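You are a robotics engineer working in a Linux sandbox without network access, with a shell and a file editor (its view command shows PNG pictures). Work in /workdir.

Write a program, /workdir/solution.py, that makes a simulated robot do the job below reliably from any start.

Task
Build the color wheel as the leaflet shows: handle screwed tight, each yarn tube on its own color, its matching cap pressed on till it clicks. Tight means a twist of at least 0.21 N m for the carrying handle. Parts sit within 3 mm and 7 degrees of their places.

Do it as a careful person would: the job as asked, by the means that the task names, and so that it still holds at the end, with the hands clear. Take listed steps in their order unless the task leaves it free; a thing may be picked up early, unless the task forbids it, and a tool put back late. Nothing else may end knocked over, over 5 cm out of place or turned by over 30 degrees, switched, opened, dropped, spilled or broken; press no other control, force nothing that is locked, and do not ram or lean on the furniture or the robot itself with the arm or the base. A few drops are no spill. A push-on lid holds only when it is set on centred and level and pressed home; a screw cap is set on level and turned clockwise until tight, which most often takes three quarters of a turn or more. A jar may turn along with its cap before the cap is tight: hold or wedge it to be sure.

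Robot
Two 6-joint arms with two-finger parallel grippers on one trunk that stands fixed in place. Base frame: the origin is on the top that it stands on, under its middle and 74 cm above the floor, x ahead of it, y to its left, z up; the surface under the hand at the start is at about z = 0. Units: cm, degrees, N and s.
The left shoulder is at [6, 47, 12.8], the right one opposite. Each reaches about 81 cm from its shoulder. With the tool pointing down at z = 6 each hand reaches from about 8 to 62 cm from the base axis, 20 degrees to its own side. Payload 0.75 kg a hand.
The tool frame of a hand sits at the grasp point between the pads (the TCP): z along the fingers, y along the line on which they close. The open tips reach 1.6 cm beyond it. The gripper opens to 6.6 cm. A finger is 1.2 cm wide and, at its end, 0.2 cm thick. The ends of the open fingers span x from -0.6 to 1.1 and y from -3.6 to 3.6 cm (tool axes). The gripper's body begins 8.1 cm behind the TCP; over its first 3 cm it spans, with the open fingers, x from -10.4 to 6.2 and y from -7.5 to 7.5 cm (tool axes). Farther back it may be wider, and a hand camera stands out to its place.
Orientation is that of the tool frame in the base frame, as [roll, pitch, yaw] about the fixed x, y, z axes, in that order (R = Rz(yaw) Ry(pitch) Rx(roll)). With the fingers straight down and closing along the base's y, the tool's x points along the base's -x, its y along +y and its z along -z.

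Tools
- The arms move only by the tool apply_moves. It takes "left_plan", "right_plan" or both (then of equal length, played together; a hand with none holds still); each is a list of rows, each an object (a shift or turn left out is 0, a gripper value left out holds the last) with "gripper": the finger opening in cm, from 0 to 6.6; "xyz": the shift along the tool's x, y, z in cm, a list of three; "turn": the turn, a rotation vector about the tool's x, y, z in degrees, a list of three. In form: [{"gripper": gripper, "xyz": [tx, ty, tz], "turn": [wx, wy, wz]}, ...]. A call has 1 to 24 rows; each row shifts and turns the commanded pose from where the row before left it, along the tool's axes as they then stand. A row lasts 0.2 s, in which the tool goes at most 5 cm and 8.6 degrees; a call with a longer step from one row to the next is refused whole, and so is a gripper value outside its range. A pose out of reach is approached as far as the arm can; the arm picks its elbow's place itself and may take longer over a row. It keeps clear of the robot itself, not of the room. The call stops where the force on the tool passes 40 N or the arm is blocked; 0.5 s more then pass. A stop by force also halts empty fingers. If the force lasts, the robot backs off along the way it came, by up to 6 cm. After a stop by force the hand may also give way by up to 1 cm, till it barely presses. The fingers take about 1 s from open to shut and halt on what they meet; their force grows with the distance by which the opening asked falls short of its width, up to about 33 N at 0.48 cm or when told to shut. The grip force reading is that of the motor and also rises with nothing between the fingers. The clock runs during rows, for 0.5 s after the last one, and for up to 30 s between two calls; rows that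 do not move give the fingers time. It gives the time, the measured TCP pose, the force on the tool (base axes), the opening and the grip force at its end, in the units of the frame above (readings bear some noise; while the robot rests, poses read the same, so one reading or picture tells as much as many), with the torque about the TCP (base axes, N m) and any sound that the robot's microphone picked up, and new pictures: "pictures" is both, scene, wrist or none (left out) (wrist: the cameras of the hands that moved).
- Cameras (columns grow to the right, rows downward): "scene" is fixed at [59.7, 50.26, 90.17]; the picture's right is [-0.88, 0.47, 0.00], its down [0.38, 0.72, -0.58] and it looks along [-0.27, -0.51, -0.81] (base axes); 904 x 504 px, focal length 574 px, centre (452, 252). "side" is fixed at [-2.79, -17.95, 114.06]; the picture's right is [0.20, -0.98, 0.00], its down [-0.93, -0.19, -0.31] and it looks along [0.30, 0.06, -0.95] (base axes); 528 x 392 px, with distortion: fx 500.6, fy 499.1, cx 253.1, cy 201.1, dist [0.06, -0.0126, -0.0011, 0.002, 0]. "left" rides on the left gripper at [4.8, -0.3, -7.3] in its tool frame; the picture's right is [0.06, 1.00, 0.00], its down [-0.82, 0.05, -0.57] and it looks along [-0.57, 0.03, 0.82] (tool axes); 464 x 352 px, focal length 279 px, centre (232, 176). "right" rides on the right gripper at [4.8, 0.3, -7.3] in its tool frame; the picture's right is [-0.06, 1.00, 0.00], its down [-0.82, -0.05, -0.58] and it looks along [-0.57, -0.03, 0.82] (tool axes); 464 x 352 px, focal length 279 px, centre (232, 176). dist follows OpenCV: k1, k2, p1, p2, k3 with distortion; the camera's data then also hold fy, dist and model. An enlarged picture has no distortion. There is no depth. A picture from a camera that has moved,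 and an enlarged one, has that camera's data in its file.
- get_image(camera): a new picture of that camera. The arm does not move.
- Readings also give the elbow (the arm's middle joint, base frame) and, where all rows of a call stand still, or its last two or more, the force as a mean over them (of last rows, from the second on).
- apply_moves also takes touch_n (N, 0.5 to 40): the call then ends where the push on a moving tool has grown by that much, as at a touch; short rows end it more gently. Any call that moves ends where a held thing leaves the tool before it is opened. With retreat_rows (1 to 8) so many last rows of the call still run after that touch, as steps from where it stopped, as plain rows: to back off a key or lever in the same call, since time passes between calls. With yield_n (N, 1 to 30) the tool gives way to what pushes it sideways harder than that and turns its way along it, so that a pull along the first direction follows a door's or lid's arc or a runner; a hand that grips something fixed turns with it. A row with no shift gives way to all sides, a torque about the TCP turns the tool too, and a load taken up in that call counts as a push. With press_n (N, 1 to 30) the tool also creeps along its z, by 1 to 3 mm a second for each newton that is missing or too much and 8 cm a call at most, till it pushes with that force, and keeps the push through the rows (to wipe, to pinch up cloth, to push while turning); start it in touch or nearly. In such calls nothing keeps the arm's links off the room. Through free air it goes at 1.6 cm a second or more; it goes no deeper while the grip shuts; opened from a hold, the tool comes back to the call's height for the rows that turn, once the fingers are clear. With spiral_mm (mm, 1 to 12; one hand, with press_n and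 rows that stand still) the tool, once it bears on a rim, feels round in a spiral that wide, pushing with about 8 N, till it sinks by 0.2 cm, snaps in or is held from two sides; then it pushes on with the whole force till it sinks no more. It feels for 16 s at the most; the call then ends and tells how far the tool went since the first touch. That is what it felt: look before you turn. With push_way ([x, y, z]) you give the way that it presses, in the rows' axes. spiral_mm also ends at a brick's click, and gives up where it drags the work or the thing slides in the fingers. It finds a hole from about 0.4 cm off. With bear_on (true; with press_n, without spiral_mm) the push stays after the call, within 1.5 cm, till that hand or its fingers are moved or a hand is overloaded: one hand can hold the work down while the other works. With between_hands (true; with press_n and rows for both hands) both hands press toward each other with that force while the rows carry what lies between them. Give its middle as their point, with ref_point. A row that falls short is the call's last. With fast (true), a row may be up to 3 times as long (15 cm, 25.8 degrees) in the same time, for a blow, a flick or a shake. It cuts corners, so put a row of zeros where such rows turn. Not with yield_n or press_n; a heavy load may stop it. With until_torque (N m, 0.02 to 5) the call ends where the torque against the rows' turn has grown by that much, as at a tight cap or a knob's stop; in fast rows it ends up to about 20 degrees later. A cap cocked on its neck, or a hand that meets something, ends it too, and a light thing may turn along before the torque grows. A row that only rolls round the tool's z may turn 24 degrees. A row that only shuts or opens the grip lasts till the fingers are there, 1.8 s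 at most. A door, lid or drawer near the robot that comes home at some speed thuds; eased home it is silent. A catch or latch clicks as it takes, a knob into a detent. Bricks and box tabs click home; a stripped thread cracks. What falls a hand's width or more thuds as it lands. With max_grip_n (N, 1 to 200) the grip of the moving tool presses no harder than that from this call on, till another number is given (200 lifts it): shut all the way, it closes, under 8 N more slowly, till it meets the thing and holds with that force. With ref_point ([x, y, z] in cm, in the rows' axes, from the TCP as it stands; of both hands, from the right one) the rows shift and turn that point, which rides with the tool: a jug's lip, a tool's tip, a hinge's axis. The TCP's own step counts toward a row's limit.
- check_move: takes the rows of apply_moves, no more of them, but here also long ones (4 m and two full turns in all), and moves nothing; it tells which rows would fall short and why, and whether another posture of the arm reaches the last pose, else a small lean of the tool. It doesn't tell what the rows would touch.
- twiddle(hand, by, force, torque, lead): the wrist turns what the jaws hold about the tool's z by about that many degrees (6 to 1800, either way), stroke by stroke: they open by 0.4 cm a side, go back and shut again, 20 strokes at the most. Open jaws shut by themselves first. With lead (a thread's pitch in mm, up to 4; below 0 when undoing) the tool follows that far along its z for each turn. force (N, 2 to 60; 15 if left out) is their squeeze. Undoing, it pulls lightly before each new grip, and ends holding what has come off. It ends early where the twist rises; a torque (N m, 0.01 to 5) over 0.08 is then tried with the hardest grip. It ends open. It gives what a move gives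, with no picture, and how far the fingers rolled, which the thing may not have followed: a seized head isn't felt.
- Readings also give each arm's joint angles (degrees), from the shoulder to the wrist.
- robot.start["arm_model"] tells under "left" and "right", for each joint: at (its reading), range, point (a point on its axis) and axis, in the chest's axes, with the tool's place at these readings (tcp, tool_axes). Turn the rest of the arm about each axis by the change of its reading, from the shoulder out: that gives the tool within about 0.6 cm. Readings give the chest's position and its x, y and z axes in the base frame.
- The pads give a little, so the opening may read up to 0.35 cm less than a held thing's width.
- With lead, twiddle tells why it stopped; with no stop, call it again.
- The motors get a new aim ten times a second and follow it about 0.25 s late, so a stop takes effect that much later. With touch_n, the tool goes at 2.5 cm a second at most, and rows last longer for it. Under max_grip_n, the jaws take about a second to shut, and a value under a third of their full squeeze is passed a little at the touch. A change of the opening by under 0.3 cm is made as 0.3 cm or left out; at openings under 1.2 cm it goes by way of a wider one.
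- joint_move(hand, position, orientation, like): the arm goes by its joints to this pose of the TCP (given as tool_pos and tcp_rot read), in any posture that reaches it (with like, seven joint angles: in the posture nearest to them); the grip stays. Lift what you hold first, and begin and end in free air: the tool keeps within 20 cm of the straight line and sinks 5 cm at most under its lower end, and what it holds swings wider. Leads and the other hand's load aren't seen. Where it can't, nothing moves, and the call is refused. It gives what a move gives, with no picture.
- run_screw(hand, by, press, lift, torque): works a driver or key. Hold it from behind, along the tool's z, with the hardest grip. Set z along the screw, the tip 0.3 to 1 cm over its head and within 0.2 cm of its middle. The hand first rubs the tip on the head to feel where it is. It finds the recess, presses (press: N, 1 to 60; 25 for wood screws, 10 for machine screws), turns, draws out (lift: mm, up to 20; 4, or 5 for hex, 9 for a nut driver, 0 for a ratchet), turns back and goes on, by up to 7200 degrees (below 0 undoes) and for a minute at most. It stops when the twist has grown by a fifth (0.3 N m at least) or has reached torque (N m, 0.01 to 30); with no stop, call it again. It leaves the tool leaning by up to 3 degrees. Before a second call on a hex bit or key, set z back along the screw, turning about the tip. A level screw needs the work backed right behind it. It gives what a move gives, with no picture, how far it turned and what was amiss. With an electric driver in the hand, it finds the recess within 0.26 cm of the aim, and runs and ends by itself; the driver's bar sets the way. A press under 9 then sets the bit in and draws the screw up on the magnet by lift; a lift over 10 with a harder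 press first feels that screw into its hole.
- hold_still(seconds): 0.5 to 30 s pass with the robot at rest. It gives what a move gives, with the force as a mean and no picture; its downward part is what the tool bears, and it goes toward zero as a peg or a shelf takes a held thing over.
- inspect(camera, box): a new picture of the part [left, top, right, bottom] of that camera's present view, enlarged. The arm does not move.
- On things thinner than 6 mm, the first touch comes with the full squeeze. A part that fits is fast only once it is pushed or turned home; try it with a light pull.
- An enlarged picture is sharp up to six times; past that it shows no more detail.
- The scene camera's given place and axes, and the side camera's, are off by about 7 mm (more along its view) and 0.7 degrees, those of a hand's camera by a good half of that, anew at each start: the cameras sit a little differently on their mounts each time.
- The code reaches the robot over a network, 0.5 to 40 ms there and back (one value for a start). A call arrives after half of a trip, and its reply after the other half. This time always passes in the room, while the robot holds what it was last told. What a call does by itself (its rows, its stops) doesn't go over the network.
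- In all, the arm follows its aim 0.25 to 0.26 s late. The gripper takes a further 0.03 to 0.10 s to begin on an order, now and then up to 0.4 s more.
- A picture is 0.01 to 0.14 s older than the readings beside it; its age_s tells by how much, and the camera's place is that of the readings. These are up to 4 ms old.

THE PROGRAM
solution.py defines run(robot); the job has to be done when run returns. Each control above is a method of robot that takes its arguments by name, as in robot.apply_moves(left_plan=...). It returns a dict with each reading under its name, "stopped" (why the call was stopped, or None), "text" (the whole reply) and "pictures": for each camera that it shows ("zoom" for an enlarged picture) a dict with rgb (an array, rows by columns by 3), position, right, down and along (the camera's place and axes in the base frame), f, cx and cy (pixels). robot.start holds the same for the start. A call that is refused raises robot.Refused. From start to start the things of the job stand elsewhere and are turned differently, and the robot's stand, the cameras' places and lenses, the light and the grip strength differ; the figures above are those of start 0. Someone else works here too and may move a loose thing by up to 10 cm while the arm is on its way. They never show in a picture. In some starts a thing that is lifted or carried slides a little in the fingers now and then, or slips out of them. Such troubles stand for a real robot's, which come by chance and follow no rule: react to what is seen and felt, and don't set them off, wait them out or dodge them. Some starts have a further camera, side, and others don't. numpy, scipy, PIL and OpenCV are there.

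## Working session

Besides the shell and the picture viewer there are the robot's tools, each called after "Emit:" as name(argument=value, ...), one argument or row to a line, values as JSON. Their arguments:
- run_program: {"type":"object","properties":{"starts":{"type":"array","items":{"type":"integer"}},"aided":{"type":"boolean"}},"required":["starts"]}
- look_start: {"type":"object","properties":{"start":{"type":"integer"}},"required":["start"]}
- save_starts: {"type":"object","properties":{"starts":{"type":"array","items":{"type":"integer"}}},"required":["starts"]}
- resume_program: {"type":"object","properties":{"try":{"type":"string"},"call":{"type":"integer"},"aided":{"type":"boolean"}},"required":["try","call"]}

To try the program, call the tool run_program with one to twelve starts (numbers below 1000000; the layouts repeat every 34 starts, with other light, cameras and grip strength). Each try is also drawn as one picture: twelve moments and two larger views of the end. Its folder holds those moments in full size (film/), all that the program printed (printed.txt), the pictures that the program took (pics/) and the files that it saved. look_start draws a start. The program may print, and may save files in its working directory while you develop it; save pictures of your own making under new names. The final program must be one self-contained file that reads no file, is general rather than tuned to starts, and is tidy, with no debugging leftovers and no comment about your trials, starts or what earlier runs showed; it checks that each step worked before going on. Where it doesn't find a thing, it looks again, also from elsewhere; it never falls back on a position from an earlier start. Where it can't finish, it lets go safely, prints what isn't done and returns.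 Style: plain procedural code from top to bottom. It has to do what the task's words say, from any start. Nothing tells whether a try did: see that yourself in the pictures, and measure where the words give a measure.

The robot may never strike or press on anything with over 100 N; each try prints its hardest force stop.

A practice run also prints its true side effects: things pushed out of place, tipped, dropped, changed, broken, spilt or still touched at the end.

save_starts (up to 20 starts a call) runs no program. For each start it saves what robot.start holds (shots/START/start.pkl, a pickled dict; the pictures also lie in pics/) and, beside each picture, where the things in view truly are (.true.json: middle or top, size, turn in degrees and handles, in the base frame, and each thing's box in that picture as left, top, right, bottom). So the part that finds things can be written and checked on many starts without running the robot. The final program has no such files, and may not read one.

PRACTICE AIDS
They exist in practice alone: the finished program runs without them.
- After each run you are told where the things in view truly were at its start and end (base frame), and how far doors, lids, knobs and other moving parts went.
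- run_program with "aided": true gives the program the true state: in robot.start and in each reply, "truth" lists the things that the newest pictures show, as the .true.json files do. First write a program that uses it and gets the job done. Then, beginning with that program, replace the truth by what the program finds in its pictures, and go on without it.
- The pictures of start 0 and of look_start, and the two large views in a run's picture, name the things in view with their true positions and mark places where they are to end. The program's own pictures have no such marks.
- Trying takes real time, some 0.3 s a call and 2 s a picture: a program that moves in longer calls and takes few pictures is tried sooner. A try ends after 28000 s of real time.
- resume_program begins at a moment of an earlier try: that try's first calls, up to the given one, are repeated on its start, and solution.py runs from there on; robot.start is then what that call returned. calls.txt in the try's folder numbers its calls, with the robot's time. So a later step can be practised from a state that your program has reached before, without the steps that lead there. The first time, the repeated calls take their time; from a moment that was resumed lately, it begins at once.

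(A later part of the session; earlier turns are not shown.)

```bash
cd /workdir/src; cat 65_find* 68_check*
```

```text
# ---------------------------------------------------------------- finding things

def outline(corners):
    """Points along a run of straight edges round a flat face, and the ways out of it."""
    corners = np.array(corners, float)
    points = np.concatenate([np.linspace(a, b, 12)[1:-1] for a, b in zip(corners, corners[1:])])
    normal = np.cross(corners[1] - corners[0], corners[2] - corners[1])
    return points, np.repeat(unit(np.cross(np.diff(corners, axis=0), normal)), 10, 0)


BOARD_OUTLINE = outline([[x, y, 0.8] for x, y in ((13.5, 13.9), (-13.5, 13.9), (-13.5, -13.9), (13.5, -13.9), (13.5, 13.9))])
LEAFLET_OUTLINE = outline([[x, y, x * 1.73] for x, y in ((4, 21.1), (0.2, 21.1), (0.2, -21.1), (4, -21.1))])


def find_white_sheet(views, edges, low, high):
    """Place and axes of a white thing with this outline, standing between two corners; or None."""
    points, outward = edges
    images = [np.where(cv2.erode(open_area(view), np.ones((7, 7))) > 0,
                       np.log(cv2.blur(view.rgb.min(2).astype(np.float32), (3, 3)) + 10), np.nan) for view in views]

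    def contrast(places, yaw, offset):
        total, count = 0, 0
        for view, image in zip(views, images):
            inner, outer = (sample(image, project(view, places[:, None] + (points + d * outward) @ rot_z(yaw).T),
                                   outside=np.nan) for d in (-offset, offset))
            total = total + np.nansum(np.clip(inner - outer, -0.1, 0.25), 1)
            count = count + np.isfinite(inner - outer).sum(1)
        return total / (count + len(points))

    yaws = np.arange(-12, 13, 4.)
    for step in (1.6, 0.6, 0.2):
        xs, ys = np.meshgrid(*(np.arange(a, b + 0.01, step) for a, b in zip(low, high)))
        places = np.stack([xs.ravel(), ys.ravel(), 0 * xs.ravel()], 1)
        scores = np.array([contrast(places, yaw, max(0.8 * step, 0.3)) for yaw in yaws])
        i, j = np.unravel_index(scores.argmax(), scores.shape)
        place, yaw = places[j], yaws[i]
        low, high, yaws = place[:2] - 1.125 * step, place[:2] + 1.125 * step, yaw + np.arange(-3, 4) * step * 0.7
    return (place, rot_z(yaw)) if scores.max() > 0.05 else None


def find_fixtures(world, views):
    """Replace the cautious guesses about the table with the boards and the leaflet as they stand."""
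    world.fixtures = [thing for thing in world.fixtures if thing.kind != 'unseen things']
    world.fixtures.append(fixture('wheel', at_height(world.wheel, 0)))
    for kinds, low, high in ((('board', 'racks'), (24, 8), (44, 52)), (('board', 'pegs'), (24, -52), (44, -8))):
        pose = find_white_sheet(views, BOARD_OUTLINE, low, high)
        world.fixtures += [fixture(kind, *pose) for kind in kinds if pose]
    pose = find_white_sheet(views, LEAFLET_OUTLINE, (46, -16), (60, 16))
    if pose:
        world.fixtures = [thing for thing in world.fixtures if thing.kind != 'unseen leaflet']
        world.fixtures.append(fixture('leaflet', pose[0], pose[1] @ rot_y(30)))


def cover(image, view, points):
    """Blank the part of an image that shows the body round these points."""
    if np.all((points - view.place) @ view.axes[:, 2] > 1):
        cv2.fillConvexPoly(image, cv2.convexHull(np.round(project(view, points)).astype(np.int32)), 0)


def body_points(part, grow=0.0):
    """For each of a part's cylinders, points round its two rims."""
    return [part.p + np.vstack([circle(radius + grow, z, np.arange(0, 360, 30))[0] for z in (low - grow, high + grow)])
            @ part.axes.T for radius, low, high in BODY[part.kind]]


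def unexplained(world, view, part, grow=0.15):
    """The pixels that show neither the camera's own fingers nor a known thing of the part's color."""
    free = cv2.erode(open_area(view), np.ones((5, 5)))
    for other in neighbours(world, part):
        for points in body_points(other, grow) if other.color == part.color and 'plate' not in (part.kind, other.kind) else ():
            cover(free, view, points)
    for k, color in enumerate(COLORS):
        if color == part.color:
            arc = circle(WHEEL_RADIUS, 0, np.linspace(-33, 33, 7) - 60 * k)[0]
            cover(free, view, on_wheel(world.wheel, np.vstack([arc, 0.28 * arc])))
    return free


def material(view, part):
    """The pixels that plainly show the part's material."""
    saturation = hsv_of(view)[..., 1]
    if part.color in ('red', 'orange', 'yellow'):
        return (likeness(view, part) > 0.4) & (saturation > 0.43)
    if part.color:
        return likeness(view, part) > 0.22
    return (likeness(view, part) > 0.42) & (saturation < (0.52 if part.kind == 'plate' else 0.25))


def layers_for(world, views, part):
    return [(view, material(view, part).astype(np.float32), unexplained(world, view, part)) for view in views]


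PLATE_LEVEL = 5.3
SHAPES = {'tube': (1.08, 4.15), 'cap': (1.55, 0.78), 'spacer': (1.5, 2.1), 'handle': (1.38, 3.3), 'plate': (8.7, 0.3)}
INSIDE = np.array([[a, b, 0, 0] for a in np.linspace(-0.9, 0.9, 10) for b in np.linspace(-0.8, 0.8, 5)])
STENCIL = np.vstack([INSIDE, [[a, b, 0, b] for a in np.linspace(-0.9, 0.9, 6) for b in (-1, 1)],
                     [[a, b, a, 0] for a in (-1, 1) for b in (-0.7, 0, 0.7)]])


def silhouette_match(kind, layers, centres, ups):
    """How well cylinders in these poses fill the part's color and end where it ends, up to 1."""
    radius, half = SHAPES[kind]
    inner = len(INSIDE)
    gained, seen = np.zeros(len(centres)), np.zeros(len(centres))
    for view, image, free in layers:
        sight = unit(centres - view.place)
        across = unit(np.cross(ups, sight) + 1e-6)
        cos = np.minimum(np.abs((ups * sight).sum(1)), 1)[:, None]
        reach = half * np.sqrt(1 - cos ** 2) + radius * cos * np.sqrt(1 - STENCIL[:, 1] ** 2)
        length, width = STENCIL[:, 0] * reach + 0.7 * STENCIL[:, 2], STENCIL[:, 1] * radius + 0.7 * STENCIL[:, 3]
        points = centres[:, None] + length[..., None] * np.cross(sight, across)[:, None] + width[:, None] * across[:, None]
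        pixels = project(view, points)
        weight = np.minimum(1, 35 / np.linalg.norm(centres - view.place, axis=1)) ** 2 * (sight @ view.axes[:, 2] > 0.3)
        valid = sample(free, pixels, True, 0) * weight[:, None]
        values = sample(image, pixels) * valid
        gained += values[:, :inner].mean(1) - 1.3 * values[:, inner:].mean(1)
        seen += valid[:, :inner].mean(1)
    return gained / (seen + 0.4)


def over_plate(world, points):
    return world.plate.done & (points[..., 2] > PLATE_LEVEL) & (np.hypot(*(points - world.wheel).T[:2]) < 9)


def sitting_badly(world, kind, centres, ups):
    """How far cylinders in these poses float above, or sink into, whatever is under them."""
    radius, half = SHAPES[kind]
    lowest = centres[:, 2] - half * np.abs(ups[:, 2]) - radius * np.sqrt(np.maximum(1 - ups[:, 2] ** 2, 0))
    lowest -= PLATE_LEVEL * over_plate(world, centres)
    inside = [-gaps_to(thing, centres) for thing in world.fixtures if thing.kind in ('leaflet', 'arm base', 'pole')]
    return np.clip(lowest - 1.3, 0, 1) + np.maximum(-0.3 - lowest, 0) + 3 * np.clip(np.max(inside, 0) + 0.6, 0, 2)


def blob_poses(world, kind, layers):
    """Resting poses that would put a part on some patch of its color."""
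    radius, half = SHAPES[kind]
    rests = [(1.8, UP)] if kind == 'plate' else [(0.6 + half, UP)] + [(0.5 + radius, direction(a)) for a in range(0, 180, 20)]
    rests += [(4.2, unit(direction(a) + UP)) for a in range(0, 360, 30)] if kind == 'tube' else []
    centres, ups = [], []
    for view, image, free in layers:
        _, _, stats, middles = cv2.connectedComponentsWithStats((image * free).astype(np.uint8))
        for area, middle in zip(stats[1:, cv2.CC_STAT_AREA], middles[1:] + 0.5):
            spot = on_level(view, middle, 2)
            size = area * (norm(spot - view.place) / view.f) ** 2 / (4 * radius * max(radius, half))
            if 0.15 < size < 3.5 and 2 < spot[0] < 68 and -68 < spot[1] < 63 - radius:
                for ground in (0, PLATE_LEVEL)[:1 + over_plate(world, on_level(view, middle, 7))]:
                    centres += [on_level(view, middle, ground + z) for z, _ in rests]
                    ups += [up for _, up in rests]
    return np.array(centres), np.array(ups)


def best_silhouette(world, part, views):
    """The pose in which the part best explains the views, and its score."""
    layers = layers_for(world, views, part)
    centres, ups = blob_poses(world, part.kind, layers)
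    if len(centres) == 0:
        return None, 0
    for spread in (1.2, 0.8, 0.5, 0.25, 0):
        scores = silhouette_match(part.kind, layers, centres, ups) - 0.2 * sitting_badly(world, part.kind, centres, ups)
        scores -= 0.1 * (ups[:, 2] < 0.9) * (part.kind == 'cap')
        scores -= sum(0.12 * (cdist(centres, [lead])[:, 0] < 3) for lead in part.false_leads)
        order = np.argsort(-scores)
        _, distinct = np.unique(np.round(np.hstack([centres / 3, np.abs(ups[:, 2:])])[order]), axis=0, return_index=True)
        best = np.repeat(order[np.sort(distinct)[:12]], 24)
        noise = world.rng.normal(0, spread, (2, len(best), 3)) * (np.arange(len(best)) % 24 > 0)[:, None]
        centres = centres[best] + noise[0] * ([1.5, 1.5, 0.1] if part.kind == 'plate' else [0.6, 0.6, 0.3])
        ups = unit(ups[best] + 0.12 * noise[1] * (ups[best, 2:] < 1))
    return new_part(part.kind, part.color, centres[0], axes_along(ups[0] * np.sign(ups[0][2] + 1e-6))), scores.max()


def clearest(views, part, count):
    ring = part.p + SHAPES[part.kind][0] * circle(1, 0, np.arange(0, 360, 45))[0]
    worth = [sample(open_area(view), project(view, ring), True, 0).mean() / norm(view.place - part.p)
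             * (unit(part.p - view.place) @ view.axes[:, 2] > 0.3) for view in views]
    return [views[k] for k in np.argsort(worth)[::-1][:count] if worth[k] > 0]


def plate_heading(plate, views):
    """The turn about the plate's axis that puts its holes where the wood is missing."""
    def wood(angle):
        holes = plate.p + circle(RING_CIRCLE, PLATE_FACE, angle + np.arange(0, 360, 60))[0] @ plate.axes.T
        return sum((sample(likeness(view, plate), project(view, holes)) - 1)
                   @ sample(open_area(view), project(view, holes), True, 0) for view in views)
    return min(range(0, 60, 4), key=wood)


def neighbours(world, part):
    return [other for other in world.parts if other is not part and other.p is not None]


def flipped(part):
    return Record(**{**vars(part), 'axes': part.axes * [1, -1, -1]})


def near_pose(part, shift, tilt):
    """The belief that a part is within about shift cm and tilt degrees of its present pose."""
    p0, up0 = part.p.copy(), part.axes[:, 2].copy()
    return lambda p, axes: np.concatenate([(p - p0) / shift, (axes[:, 2] - up0) / math.radians(tilt)])


def resting_axes(world, cap):
    """How a cap with its top up rests where it is: flat, or tipped outward over the rim of a board."""
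    for board in (thing for thing in world.fixtures if thing.kind == 'board'):
        local = ((cap.p - board.p) @ board.axes)[:2]
        beyond = np.maximum(np.abs(local) - [12, 12.4], 0)
        if 1.75 < norm(beyond) < 3.5:
            outward = board.axes[:, :2] @ (unit(beyond) * np.sign(local))
            return axes_along(UP + outward * np.interp(norm(beyond), (2, 3), (0.55, 0.32)))
    return np.eye(3)


def confirmed(world, guess, views):
    """The guessed part, fitted to the clearest views; None if they do not bear it out."""
    clear, others = clearest(views, guess, 5), neighbours(world, guess)
    if guess.kind == 'plate':
        guess.axes = guess.axes @ rot_z(plate_heading(guess, clear))
    trials = [Record(**vars(guess))] + [flipped(guess)] * (guess.kind == 'handle')
    shares = [fit_pose(trial, clear, others, (0.8, 0.4, 0.2), near_pose(trial, 1, 12)) for trial in trials]
    best = trials[np.argmax(shares)]
    if max(shares) < 0.2 or presence(best, clear, others) < 0.25:
        return None
    if best.kind == 'cap' and best.axes[2, 2] > 0.6:
        best.axes = resting_axes(world, best)
    elif best.kind != 'plate' and abs(best.axes[2, 2]) > 0.93:
        best.axes = np.diag([1, *np.sign(best.axes[[2, 2], 2])])
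    return best


def detect(world, parts, views):
    """Look for parts all over the views; those that are found get their poses, the surest first."""
    for part in parts:
        part.p, part.oriented = None, False
    pending = {part.name: (part, *best_silhouette(world, part, views)) for part in parts}
    for _ in range(len(parts) + 6):
        part, guess, score = max(pending.values(), key=lambda entry: entry[2], default=(None, None, 0))
        if score < 0.3:
            return
        found = confirmed(world, guess, views)
        if found:
            part.p, part.axes = found.p, found.axes
            del pending[part.name]
        else:
            part.false_leads.append(guess.p)
        for other, rival, _ in list(pending.values()):
            if other is part or found and rival and other.color == part.color and gaps_to(part, rival.p) < 2.5:
                pending[other.name] = (other, *best_silhouette(world, other, views))


# ---------------------------------------------------------------- keeping track of things

def lose(part, last):
    part.p, part.last, part.done, part.fastened, part.shunned = None, at_height(last, 0), False, False, []


def search(world):
    """Look for the lost parts, first round where they were last and then all over the table."""
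    views = []
    for count in (4, 8, 8):
        lost = [part for part in world.parts if part.p is None]
        if not lost:
            return
        views += survey(world, count, lost[0].last if count == 4 else None, views)
        detect(world, lost, views)


def refind_wheel(world):
    """Find the wheel base anew, and move along what has been put on it."""
    views = survey(world, 4, at_height(world.wheel, 0))
    wheel, share = max((spot_wheel(view, world.wheel, 12) for view in views), key=lambda found: found[1])
    for reach in (8, 4, 2):
        sightings = [(view, sector_edges(view, wheel, reach)) for view in views]
        if share < 0.15 or sum(len(edges[0]) for _, edges in sightings) < 60:
            raise Trouble('the wheel base is not to be found')
        wheel = least_squares(lambda x: np.concatenate([edge_misses(view, x, edges) for view, edges in sightings]),
                              wheel, loss='cauchy', f_scale=reach / 4).x
    if norm((wheel - world.wheel)[:2]) > 0.4 or abs(wrap(wheel[2] - world.wheel[2])) > 2:
        turn = rot_z(wheel[2] - world.wheel[2])
        for thing in obstacles(world):
            if thing.done or thing.kind == 'wheel':
                thing.p, thing.axes = at_height(wheel, 0) + turn @ (thing.p - at_height(world.wheel, 0)), turn @ thing.axes
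        world.wheel = wheel
    world.wheel_lost = False


def upright(part):
    return part.axes[2, 2] > math.cos(math.radians(7))


def refit(world, part, views, shift=0.8):
    """Bring a loose part's pose up to date from close views; it is lost if they do not show it there."""
    starts = [(part.axes, 3)]
    if part.kind == 'cap' and part.axes[2, 2] > 0.6 and shift > 0.5:
        rest = resting_axes(world, part)
        starts = [(rest, 0.2 if rest[2, 2] == 1 else 3), (np.eye(3), 0.2)]
        starts += [(rot_z(angle) @ rot_y(25), 8) for angle in range(0, 360, 90)]
    elif part.kind != 'plate' and upright(part):
        starts = [(np.eye(3), 0.2)]
    reaches = [reach for reach in (1.4, 0.8, 0.4, 0.2, 0.1, 0.06) if reach < 2 * shift]
    trials, shares = [new_part(part.kind, part.color, part.p, axes) for axes, _ in starts], []
    for trial, (_, tilt) in zip(trials, starts):
        belief = near_pose(trial, [shift, shift, 0.35 if part.kind == 'cap' else 0.25], tilt)
        shares.append(fit_pose(trial, views, neighbours(world, part), reaches, belief))
    best = trials[0 if shares[0] > max(shares) - 0.25 else np.argmax(shares)]
    if presence(best, views, neighbours(world, part)) < 0.55 or norm(best.p - part.p) > 3 * shift:
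        part.false_leads.append(part.p)
        lose(part, part.p)
        raise Trouble(f'the {part.name} is not where it was')
    part.p, part.axes = best.p, best.axes


def refit_in_hand(world, arm):
    """Measure with the hand's own camera how its part sits between the fingers."""
    part = arm.held.part
    view = look(arm)
    p, axes = view.tool
    trial = new_part(part.kind, part.color, part.p, part.axes)
    near = near_pose(part, 0.5, 3)

    def belief(centre, turned):
        return [(centre - p) @ axes[:, 1] / 0.1, turned[:, 2] @ axes[:, 1] / 0.02, *near(centre, turned)]

    if fit_pose(trial, [view], (), belief=belief) > 0.45:
        arm.held = hold_between(p, axes, part, trial)
        update_pose(arm)
    return view


def hold_between(p, axes, part, pose):
    return Record(part=part, p=(pose.p - p) @ axes, axes=axes.T @ pose.axes, spoilt=False)


def watch_for_strays(world, view, around):
    """Notice loose parts that have come near a point, by patches of their color that nothing accounts for."""
    for color in COLORS:
        probe = new_part('cap', color)
        free = unexplained(world, view, probe, 1.0)
        if world.plate.p is not None:
            cover(free, view, np.vstack(body_points(world.plate, 1.0)))
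        _, _, stats, middles = cv2.connectedComponentsWithStats(material(view, probe) * free)
        for area, middle in zip(stats[1:, cv2.CC_STAT_AREA], middles[1:]):
            spot = on_level(view, middle, 2)
            if (area * (norm(spot - view.place) / view.f) ** 2 > 2 and norm((spot - around)[:2]) < 10
                    and all(gaps_to(thing, spot) > 1 for thing in world.fixtures if 'leaflet' in thing.kind)
                    and all(norm(spot - earlier) > 4 for earlier in world.strays)):
                world.strays.append(spot)
                for part in obstacles(world):
                    if part.color == color and not part.done:
                        lose(part, spot)
                raise Trouble(f'something {color} has come in the way')


def openness(view, tube, end):
    """How much one end of a tube looks like the open one, where the bare wall runs on far past the yarn."""
    eye = (view.place - tube.p) @ tube.axes

    def changes(points):
        steps = np.diff(sample(smoothed(view), project(view, tube.p + points @ tube.axes.T)).mean(-2), axis=0)
        return steps - steps.mean(0)

    def past_yarn(lengths):
        return (end * (4.165 + lengths) - 0.185)[:, None] * UP

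    half = math.degrees(math.acos(1.25 / math.hypot(eye[0], eye[1])))
    sides = circle(1, 0, heading(eye) + np.array([-half, half]))[0]
    across = np.arange(1.1, 1.42, 0.015)[:, None, None, None] * sides[:, None]
    near, far = (changes(across + past_yarn(np.linspace(*span, 12))) for span in ((-0.1, 0.2), (0.42, 0.68)))
    arc = circle(1.2, 0, heading(eye) + 180 * (eye[2] * end > 4.75) + np.arange(-60, 61, 5))[0]
    bottom = np.linalg.norm(changes(arc + past_yarn(np.arange(0.22, 0.52, 0.015))[:, None]), axis=-1).max()
    wall = np.clip((near * far).sum() / norm(near) ** 2, 0, 1) + min(norm(far) / norm(near), 1.2)
    return wall - 0.5 * math.log(bottom + 0.002)


def right_way_round(world, part, view):
    """The evidence in a close view that the part's top is the end taken for it; below 0 it is the other."""
    if part.kind == 'tube':
        return openness(view, part, 1) - openness(view, part, -1)
    trials = [Record(**vars(part)), flipped(part)]
    kept, turned = (fit_pose(trial, [view], neighbours(world, part), belief=near_pose(trial, 0.5, 8)) for trial in trials)
    return 12 * (kept - turned)


def examine(world, part):
    """Tell the top of a lying part from its bottom, with as many close views as it takes."""
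    arm = min(world.arms, key=lambda arm: norm(part.p - shoulder_of(arm)))
    evidence, places = 0.0, []

    def cost(place):
        return (4 * abs(unit(place - part.p) @ part.axes[:, 2]) + norm(place - part.p) / 20
                + sum(3 * math.exp(-norm(place - earlier) / 5) for earlier in places))

    while abs(evidence) < 1.8 and len(places) < 3:
        q = best_view(world, arm, part.p, (15, 18, 23), (5, 20, 40), cost)
        if q is None:
            raise Trouble(f'there is no good view of the {part.name}')
        travel(world, arm, q, OPEN)
        view = closeup(arm, part.p, 6)
        refit(world, part, [view])
        evidence += right_way_round(world, part, view)
        places.append(view.place)
    if evidence < 0:
        part.axes = flipped(part).axes
    part.oriented = True
```

```bash
cd /workdir/src; cat 70_grasp* 75_take* 80_gauge*
```

```text
# ---------------------------------------------------------------- choosing grasps
#
# A hold is a part's pose in the tool frame. The fingers close across the part's axis, at some
# height along it; the hold's lean is the angle between that axis and the tool's. A stance is a
# way for an arm to take or leave a part in a given pose with a given hold.

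GRIP_HEIGHTS = {'spacer': (1.1, 0), 'plate': (0.5,), 'handle': (2.4, 0.3), 'tube': (3.3, 1.5, 0, -2.5), 'cap': (0.1,)}
GRIP_FORCE = {'spacer': 20, 'plate': 30, 'handle': 24, 'tube': 20, 'cap': 20}
SEAT_HEIGHT = {'spacer': 3.1, 'plate': 6.2, 'handle': 10.5, 'tube': 5.75, 'cap': 10.0}
ENTRY = {'spacer': 7.5, 'plate': 3.3, 'handle': 1.3, 'tube': 4.8, 'cap': 1.3}       # first touch, over the seat
SEATING_LEAN = {'spacer': 30, 'plate': 30, 'handle': 0, 'tube': 20, 'cap': 20}
LEANS = (0, 10, -10, 20, -20, 30, -30, 45, -45, 60, -60, 90, -90, 110, -110, 130, -130)
BACK = 6


def new_hold(part, lean, height):
    axes = tool_down(30, lean).T
    return Record(part=part, p=np.array([0, 0, 1]) - height * axes[:, 2], axes=axes, spoilt=False)


def lean_of(hold):
    return angle_between(hold.axes[:, 2], np.array([0, 0, -1]))


def thickness(part):
    """The part's width where the fingers take it."""
    return 2 * max(radius for radius, _, _ in BODY[part.kind] if radius < 3)


def tool_for(hold, p, axes):
    """The tool pose that puts the held part in a pose."""
    tool = axes @ hold.axes.T
    return p - tool @ hold.p, tool


def seat_of(world, part):
    """The pose in which a part is to end."""
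    if part.color is None:
        return at_height(world.wheel, SEAT_HEIGHT[part.kind]), rot_z(world.wheel[2])
    angle = world.wheel[2] - 60 * COLORS.index(part.color)
    angle += wrap(heading(world.plate.axes[:, 0]) - angle, 60)
    return at_height(world.plate.p + RING_CIRCLE * direction(angle), SEAT_HEIGHT[part.kind]), np.eye(3)


def find_stance(world, arm, hold, p, axes, rise=3, liking=None):
    """The best stance from which the hand can both back away open and rise with the part; or None."""
    part = hold.part
    if part.kind != 'plate':
        axes = rot_z(heading(axes[:, 2])) @ rot_y(angle_between(axes[:, 2], UP))
    options = []
    for spin in range(0, 360, 60 if part.kind == 'plate' else 15):
        tcp, tool = tool_for(hold, p, axes @ rot_z(spin))
        if tool[2, 2] > -0.4 or abs(tool[2, 1]) > 0.45 or not comfortable(joints_for(arm, tcp, tool)):
            continue
        way = [joints_for(arm, tcp + shift, tool) for shift in (*np.outer((0, 1.5, 3.5, BACK), -tool[:, 2]), rise * UP)]
        if not comfortable(way[3], 3):
            del way[3]
        if all(comfortable(q, 3) for q in way):
            cost = 0.5 * max(map(strain, way)) + 4 * abs(tool[2, 1]) + (liking(tool) if liking else 0)
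            options.append((cost, way, tool))
    best = None
    for cost, way, tool in sorted(options, key=lambda option: option[0]):
        for extra, gap in ((0, 2.4), (0.5, 1.2)):
            if best and cost + extra > best.cost:
                continue
            width = thickness(part) + gap
            room = clearance(world, arm, way, hand_balls(width), [part]).min()
            total = cost + extra + 3 * max(0, 1.2 - room) ** 2
            if room > 0.1 and (best is None or total < best.cost):
                best = Record(arm=arm, hold=hold, cost=total, p=p, axes=tool @ hold.axes, tool=tool, width=width,
                              q=way[0], back=way[-2], above=way[-1])
    return best


def seating_stance(world, arm, hold):
    """The stance that seats the held part, turned so that the other arm can look across the fingers."""
    part = hold.part
    if hold.spoilt or lean_of(hold) > SEATING_LEAN[part.kind] + (5 if part.kind == 'handle' else 9):
        return None
    p, axes = seat_of(world, part)
    watcher = unit(at_height(shoulder_of(arm.other) - p, 0))
    return find_stance(world, arm, hold, p, axes, ENTRY[part.kind] + 2.5,
                       lambda tool: 1.5 * (tool[:, 0] @ watcher) ** 2 + (lean_of(hold) / 25) ** 2)


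def taking_stances(world, part):
    """The best stance for each arm and hold in which the part can be taken from where it is."""
    stances = []
    rise = max(3, SEAT_HEIGHT[part.kind] + ENTRY[part.kind] + 1 - part.p[2]) if on_the_wheel(world, part) else 3

    def liking(tool):
        return sum(3 * math.exp(-norm(turn_vector(tool.T @ failed)) / 25) for failed in part.shunned)

    poses = [part.axes, flipped(part).axes] if part.kind == 'spacer' else [part.axes]
    for lean in LEANS[:7] if part.kind == 'plate' or upright(part) and part.kind == 'tube' else LEANS:
        for rank, height in enumerate(GRIP_HEIGHTS[part.kind]):
            hold = new_hold(part, lean, height)
            for arm, axes in itertools.product(world.arms, poses) if held_balls(hold)[:, 2].min() > -5.5 else ():
                stance = find_stance(world, arm, hold, part.p, axes, rise, liking)
                if stance:
                    stance.cost += 0.6 * rank + 2 * (1 + stance.tool[2, 2])
                    stances.append(stance)
    return sorted(stances, key=lambda stance: stance.cost)


def on_the_wheel(world, part):
    return norm((part.p - world.wheel)[:2]) < RING_CIRCLE + 1


def free_spots(world, part):
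    """Level places on the table or the boards for a part to stand on, with the room round each."""
    spots = level_grid((30, 0), 48, 2, 0).reshape(-1, 3)
    spots = spots[(spots[:, 0] > 9) & (spots[:, 0] < 50)]
    radius = BODY[part.kind][0][0]
    level = np.ones(len(spots), bool)
    for board in (thing for thing in world.fixtures if thing.kind == 'board'):
        beyond = (np.abs((spots - board.p) @ board.axes)[:, :2] - [13.5, 13.9]).max(1)
        level &= np.abs(beyond) > radius + 1.2
        spots[beyond < 0, 2] = 0.8
    room = np.min([gaps_to(thing, spots + 0.7 * UP) for thing in obstacles(world, [part]) if thing.kind != 'board'], 0)
    room -= radius
    keep = level & (room > 1.5)
    return spots[keep], room[keep]


def likely_spots(world, part, giver, taker, count):
    """A few free spots that suit both the arm that puts the part down and the one that takes it next."""
    spots, room = free_spots(world, part)
    cost = 0.08 * np.maximum(7 - room, 0) ** 2 + cdist(spots, [part.p])[:, 0] / 60 + spots[:, 2]
    for arm, easy in ((giver, 52), (taker, 48)):
        reach = cdist(spots[:, :2], [shoulder_of(arm)[:2]])[:, 0]
        cost += (np.maximum(reach - easy, 0) / 7) ** 2 + (np.maximum(34 - reach, 0) / 7) ** 2
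    chosen = []
    for _ in range(count if len(spots) else 0):
        chosen.append(spots[cost.argmin()])
        cost += 3 * np.exp(-cdist(spots, chosen[-1:])[:, 0] / 3)
    return chosen


def ways_to_rest(part):
    """Tilts in which a part may be let go on a level place, each with its middle's height and a penalty."""
    radius, bottom = BODY[part.kind][0][:2]
    tilts = {'plate': {0: 2.5}, 'cap': {0: 2.5, 22: 10, 90: 25}}.get(part.kind, {0: 2.5, 90: 25})
    return [(tilt, np.abs(rot_y(tilt)[2]) @ [radius, 0, -bottom], penalty) for tilt, penalty in tilts.items()]


def plan_move(world, part, takes):
    """Choose one of the stances that take a part, and the one that leaves it: on its seat or on the way there."""
    plans = []
    for take in takes:
        seating = seating_stance(world, take.arm, take.hold)
        if seating:
            plans.append((take.cost + seating.cost, take, seating, True))
    holds = [new_hold(part, lean, GRIP_HEIGHTS[part.kind][0]) for lean in LEANS]
    finals = sorted(filter(None, (seating_stance(world, arm, hold) for arm in world.arms for hold in holds[:7])),
                    key=lambda stance: stance.cost)
    if not finals:
        raise Trouble(f'neither arm reaches the place of the {part.name}')
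    for (tilt, lift, penalty), giver in itertools.product(ways_to_rest(part), world.arms):
        mine = [take for take in takes if take.arm is giver and abs(lean_of(take.hold) - tilt) < 66][:8]
        nexts = finals[:4] if tilt < 90 else [Record(arm=giver, hold=hold, cost=3) for hold in holds[9:11]]
        spots = likely_spots(world, part, giver, nexts[0].arm, 8) if mine else ()
        for spot, turn in itertools.product(spots, range(0, 360, 45) if tilt else (0,)):
            least = min((plan[0] for plan in plans), default=math.inf) - penalty
            if mine[0].cost + nexts[0].cost > least:
                break
            p, rest = spot + lift * UP, rot_z(turn) @ rot_y(tilt)
            retakes = ((after, find_stance(world, after.arm, after.hold, p, rest)) for after in nexts)
            onward = min((after.cost + retake.cost for after, retake in retakes if retake), default=12)
            for take in (take for take in mine if take.cost + onward < least):
                leave = find_stance(world, giver, take.hold, p, rest)
                if leave:
                    plans.append((penalty + take.cost + leave.cost + onward, take, leave, False))
    if not plans:
        raise Trouble(f'there is no way to move the {part.name}')
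    return min(plans, key=lambda plan: plan[0])[1:]


# ---------------------------------------------------------------- taking and leaving parts

def gripping(arm):
    return 2.1 < arm.width < thickness(arm.held.part) + 0.3


def check_grip(arm):
    if not gripping(arm):
        raise Trouble(f'the {arm.held.part.name} is not held well: the opening is {arm.width:.1f} cm')


def matching_axes(axes, part):
    """The axes nearest to the given ones that, by its symmetry, describe the part as it is."""
    up = part.axes[:, 2] * (np.sign(part.axes[:, 2] @ axes[:, 2]) if part.kind == 'spacer' else 1)
    axes = turn_onto(axes[:, 2], up) @ axes
    return axes @ rot_z(wrap(heading(axes.T @ part.axes[:, 0]), 60)) if part.kind == 'plate' else axes


def refit_neighbours(world, part, view):
    for other in neighbours(world, part):
        if not other.done and norm((other.p - part.p)[:2]) < 8 and in_picture(view, project(view, other.p), 15):
            trial = Record(**vars(other))
            if fit_pose(trial, [view], neighbours(world, other), (0.8, 0.4, 0.2), near_pose(other, 0.5, 2)) > 0.6:
                other.p = trial.p


def take(world, stance):
    """Go for a part, close the fingers on it and lift it; False if a closer look calls for a new plan."""
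    arm, part = stance.arm, stance.hold.part
    travel(world, arm, stance.back, stance.width)
    view = look(arm)
    refit(world, part, [view])
    watch_for_strays(world, view, part.p)
    refit_neighbours(world, part, view)
    axes = matching_axes(stance.axes, part)
    p, tool = tool_for(stance.hold, part.p, axes)
    way = straight_path(arm, p, tool)
    if (way is None or norm(part.p - stance.p) > 1.5 or angle_between(axes[:, 2], stance.axes[:, 2]) > 12
            or clearance(world, arm, way, hand_balls(stance.width), [part]).min() < 0):
        return False
    arm.stance = stance
    part.shunned.append(tool)
    glide(arm, p - 1.8 * tool[:, 2], tool, step=2)
    refit(world, part, [look(arm)], 0.35)
    p, tool = tool_for(stance.hold, part.p, matching_axes(axes, part))
    for back in (0.9, 0):
        glide(arm, p - back * tool[:, 2], tool, free=back > 0)
        if (p - arm.p) @ tool[:, 2] > back + 0.5:
            raise Trouble(f'the fingers met something on their way to the {part.name}')
    set_grip(arm, 0, GRIP_FORCE[part.kind])
    part.axes = matching_axes(axes, part)
    hold = hold_between(arm.p, arm.axes, part, part)
    hold.p[1], hold.axes = 0, turn_onto(hold.axes[:, 2], hold.axes[:, 2] * [1, 0, 1]) @ hold.axes
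    arm.held = hold
    check_grip(arm)
    glide(arm, at_height(arm.p, pose_at(arm, stance.above)[0][2]), step=1.5)
    check_grip(arm)
    arm.stance, part.shunned, part.false_leads, part.mendings = None, [], [], 0
    return True


def carry(world, stance):
    travel(world, stance.arm, stance.above)
    check_grip(stance.arm)
    stance.arm.stance = stance


def lower(arm, p, axes, step):
    """Come down to a tool pose by small steps, or until something holds the tool back."""
    top = arm.p[2] - p[2]
    for height in np.linspace(top, 0, max(1, math.ceil(top / step)) + 1)[1:]:
        before = arm.p[2]
        glide(arm, p + height * UP, axes, free=False)
        if arm.p[2] - p[2] - height > 1.3 * step and before - arm.p[2] < 0.45 * step:
            return


def let_go(arm):
    """Open the fingers and draw the hand back along them."""
    arm.held = None
    set_grip(arm, arm.stance.width if arm.stance else OPEN)
    arm.stance = None
    for back in np.arange(BACK, 0, -1):
        path = straight_path(arm, arm.p - back * arm.axes[:, 2], arm.axes)
        if path and comfortable(path[-1], 1):
            follow(arm, path, step=2)
            return


def put_down(world, stance):
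    arm, part = stance.arm, stance.hold.part
    carry(world, stance)
    watch_for_strays(world, refit_in_hand(world, arm), stance.p)
    p, tool = tool_for(arm.held, stance.p, turn_onto(part.axes[:, 2], stance.axes[:, 2]) @ part.axes)
    glide(arm, p + 1.4 * UP, tool, step=1.5)
    glide(arm, p + 0.7 * UP, tool)
    lower(arm, p - 0.8 * UP, tool, 0.25)
    let_go(arm)


# ---------------------------------------------------------------- gauging over the wheel
#
# Each view is first tied to the wheel's pattern and the plate. What is then measured in it holds
# for the wheel, whatever is left of the arms' errors.

def landmarks(world, view, reach, others):
    """Known points of the wheel and of the fitted plate and handle, with their pixels and normals in a view."""
    pixels = max(2, round(reach * view.f / norm(view.place - at_height(world.wheel, 0))))
    local, found, normals = sector_edges(view, world.wheel, pixels)
    points = on_wheel(world.wheel, local)
    keep = sample(open_area(view), found, True, 0) > 0 if len(found) else np.zeros(0, bool)
    for other in others:
        keep &= ~hidden_by(other, view.place, points, 0.3)
    marks = [(points[keep], found[keep], normals[keep])]
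    for part in (world.plate, world.handle):
        if part.done:
            local, found, normals, _ = find_edges(view, part, reach, [other for other in others if other is not part])
            marks.append((part.p + local @ part.axes.T, found, normals))
    return [np.concatenate(x) for x in zip(*marks)]


def carried_view(view, before, after):
    """The view as it would be had it moved along with a frame from one pose to another."""
    turn = after[1] @ before[1].T
    return Record(**{**vars(view), 'place': after[0] + turn @ (view.place - before[0]), 'axes': turn @ view.axes,
                     'tool': (after[0] + turn @ (view.tool[0] - before[0]), turn @ view.tool[1])})


def anchored(world, view, pivot):
    """The view, shifted so that the landmarks show where they are known to be; None if they do not."""
    others = [part for part in world.parts if part.p is not None and norm((part.p - world.wheel)[:2]) < 16]

    def shifted(x):
        return carried_view(view, (pivot, np.eye(3)), (pivot + x[:3], turn_matrix(x[3:])))

    def misses(x):
        return ((project(shifted(x), points) - found) * normals).sum(1) * scale

    def residuals(x):
        return np.concatenate([softened(misses(x), reach), x / [0.4, 0.4, 0.2, 0.6, 0.6, 1]])

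    x, scale = np.zeros(6), norm(view.place - pivot) / view.f
    for prepare in (open_area, smoothed, color_labels):
        prepare(view)
    for reach in (0.8, 0.4, 0.2, 0.1, 0.06):
        points, found, normals = landmarks(world, shifted(x), reach, others)
        if len(points) < 22:
            return None
        x = least_squares(residuals, x, max_nfev=10).x
    return shifted(x) if np.mean(np.abs(misses(x)) < 0.02 + scale) > 0.6 else None


def mask_fingers(view, arm, sides=(-1, 1)):
    for side in sides:
        corners = (FINGER_OUTLINE + [0, arm.width / 2 - 0.1, 0]) * [1.15, side, 1]
        cover(open_area(view), view, arm.p + corners @ arm.axes.T)


def field_of(part, seat):
    """The middle and the half height of what a view of a part's seat has to show."""
    return (at_height(seat, 7.5), 8.5) if part.color else (at_height(seat, 5), 11)


def watch_postures(world, stance):
    """Two postures from which the other arm sees the part over its seat, from different sides."""
    arm, part = stance.arm, stance.hold.part
    target = stance.p + (ENTRY[part.kind] + BODY[part.kind][0][1] + 1) * UP
    marks = target + np.vstack([circle(1.5, z, np.arange(0, 360, 60))[0] for z in (0, 2)])
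    standing = [other for other in obstacles(world, [part]) if other.done and other.kind != 'plate']
    hand, radii = balls_at(arm, [stance.q], HAND_BALLS)
    postures, sides = [], []

    def cost(place):
        hidden = np.any([marks[:, 0] > np.inf] + [hidden_by(other, place, marks, -0.1) for other in standing], 0).mean()
        beside = np.linalg.norm(np.cross(hand[0] - target, unit(place - target)), axis=1) - radii
        side = unit(at_height(place - target, 0))
        along_pads = abs(side @ stance.tool[:, 0])
        if part.kind == 'cap':
            angle = 8 * min(along_pads - 0.6, 0) ** 2 + (3 * (side @ sides[0]) ** 2 if sides else 3 * (along_pads - 0.7) ** 2)
        else:
            angle = 3 * (side @ sides[0] if sides else along_pads) ** 2
        return 4 * hidden + max(0, 2 - beside.min()) + angle + norm(place - target) / 30

    for _ in range(2):
        q = best_view(world, arm.other, field_of(part, stance.p)[0], (24, 30), (52, 64), cost, [stance.q, stance.above])
        if q is None:
            raise Trouble(f'the {arm.other.name} hand finds no place to watch from')
        postures.append(q)
        sides.append(unit(at_height(hand_camera(arm.other.name, arm.other.error, q)[0] - target, 0)))
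    return postures


def watch(world, arm, postures, field):
    """Views by the other arm's camera, tied to the landmarks; each notes where the watched hand was."""
    views = []
    for q in sorted(postures, key=lambda q: norm(q - arm.other.q)):
        if norm(q - arm.other.q) > 3:
            travel(world, arm.other, q, OPEN, make_way=False)
        view = closeup(arm.other, *field)
        view.watched = arm.p, arm.axes
        mask_fingers(view, arm)
        views.append(anchored(world, view, field[0]))
    if not any(views):
        world.wheel_lost = True
        raise Trouble('the wheel base is not where it was')
    return list(filter(None, views))


def gauge(world, arm, postures, seat):
    """Measure the held part against the wheel, and take the result for its place in the hand."""
    part = arm.held.part
    views = watch(world, arm, postures, field_of(part, seat))
    views = [carried_view(view, view.watched, (arm.p, arm.axes)) for view in views]
    for view in views if part.color else ():    # a colored part shows well against the far finger
        view.free = None
        mask_fingers(view, arm, [np.sign((view.place - arm.p) @ arm.axes[:, 1])])
    own = anchored(world, look(arm), at_height(seat, 6)) if part.kind != 'plate' else None
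    if own and part.kind == 'cap':
        views.append(own)
    pads, best, most = arm.p + arm.axes[:, 2], None, 0.37
    for swing in (0, -12, 12, -24, 24, -36, 36):
        turn = turn_matrix(swing * arm.axes[:, 1])
        trial = new_part(part.kind, part.color, pads + turn @ (part.p - pads), turn @ part.axes)
        near = near_pose(trial, 0.4, 2 if part.kind == 'cap' else 4)

        def belief(p, axes):
            centred = [(p - own.tool[0]) @ own.tool[1][:, 1] / 0.12] if own else []
            return [*centred, axes[:, 2] @ arm.axes[:, 1] / 0.015, *near(p, axes)]

        share = fit_pose(trial, views, neighbours(world, part), (1.2, 0.6, 0.3, 0.15, 0.1, 0.06), belief)
        if share > most:
            best, most = trial, share + 0.05
        if share > 0.62:
            break
    if best is None:
        arm.held.spoilt = part.kind != 'plate'
        raise Trouble(f'the {part.name} does not sit in the hand as it should')
    swung = angle_between(best.axes[:, 2], part.axes[:, 2]) > 9
    arm.held = hold_between(arm.p, arm.axes, part, best)
    update_pose(arm)
    if swung:
        raise Trouble(f'the {part.name} has turned in the fingers')


def measure(world, part, views):
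    """Fit a part that should stand on its seat; whether the views show it there or nearly there."""
    trial = new_part(part.kind, part.color, *seat_of(world, part))
    others = neighbours(world, part)
    share = fit_pose(trial, views, others, (0.6, 0.3, 0.15, 0.1, 0.06), near_pose(trial, 0.4, 3))
    if share < 0.4 or presence(trial, views, others) < 0.25:
        return False
    part.p, part.axes, part.oriented = trial.p, trial.axes, True
    return True


def views_round_wheel(world, count):
    """Slanting views of the wheel from different sides, tied to the landmarks."""
    middle, places, views = at_height(world.wheel, 7), [], []

    def cost(place):
        return sum(4 * math.exp(-norm(place - earlier) / 14) for earlier in places)

    arms = free_arms(world)
    for arm in (arms[k * len(arms) // count] for k in range(count)):
        q = best_view(world, arm, middle, (26, 32), (40, 52), cost)
        if q is not None:
            travel(world, arm, q, OPEN)
            view = closeup(arm, middle, 12)
            places.append(view.place)
            views.append(anchored(world, view, middle))
    if not any(views):
        world.wheel_lost = True
        raise Trouble('the wheel base is not where it was')
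    return list(filter(None, views))
```

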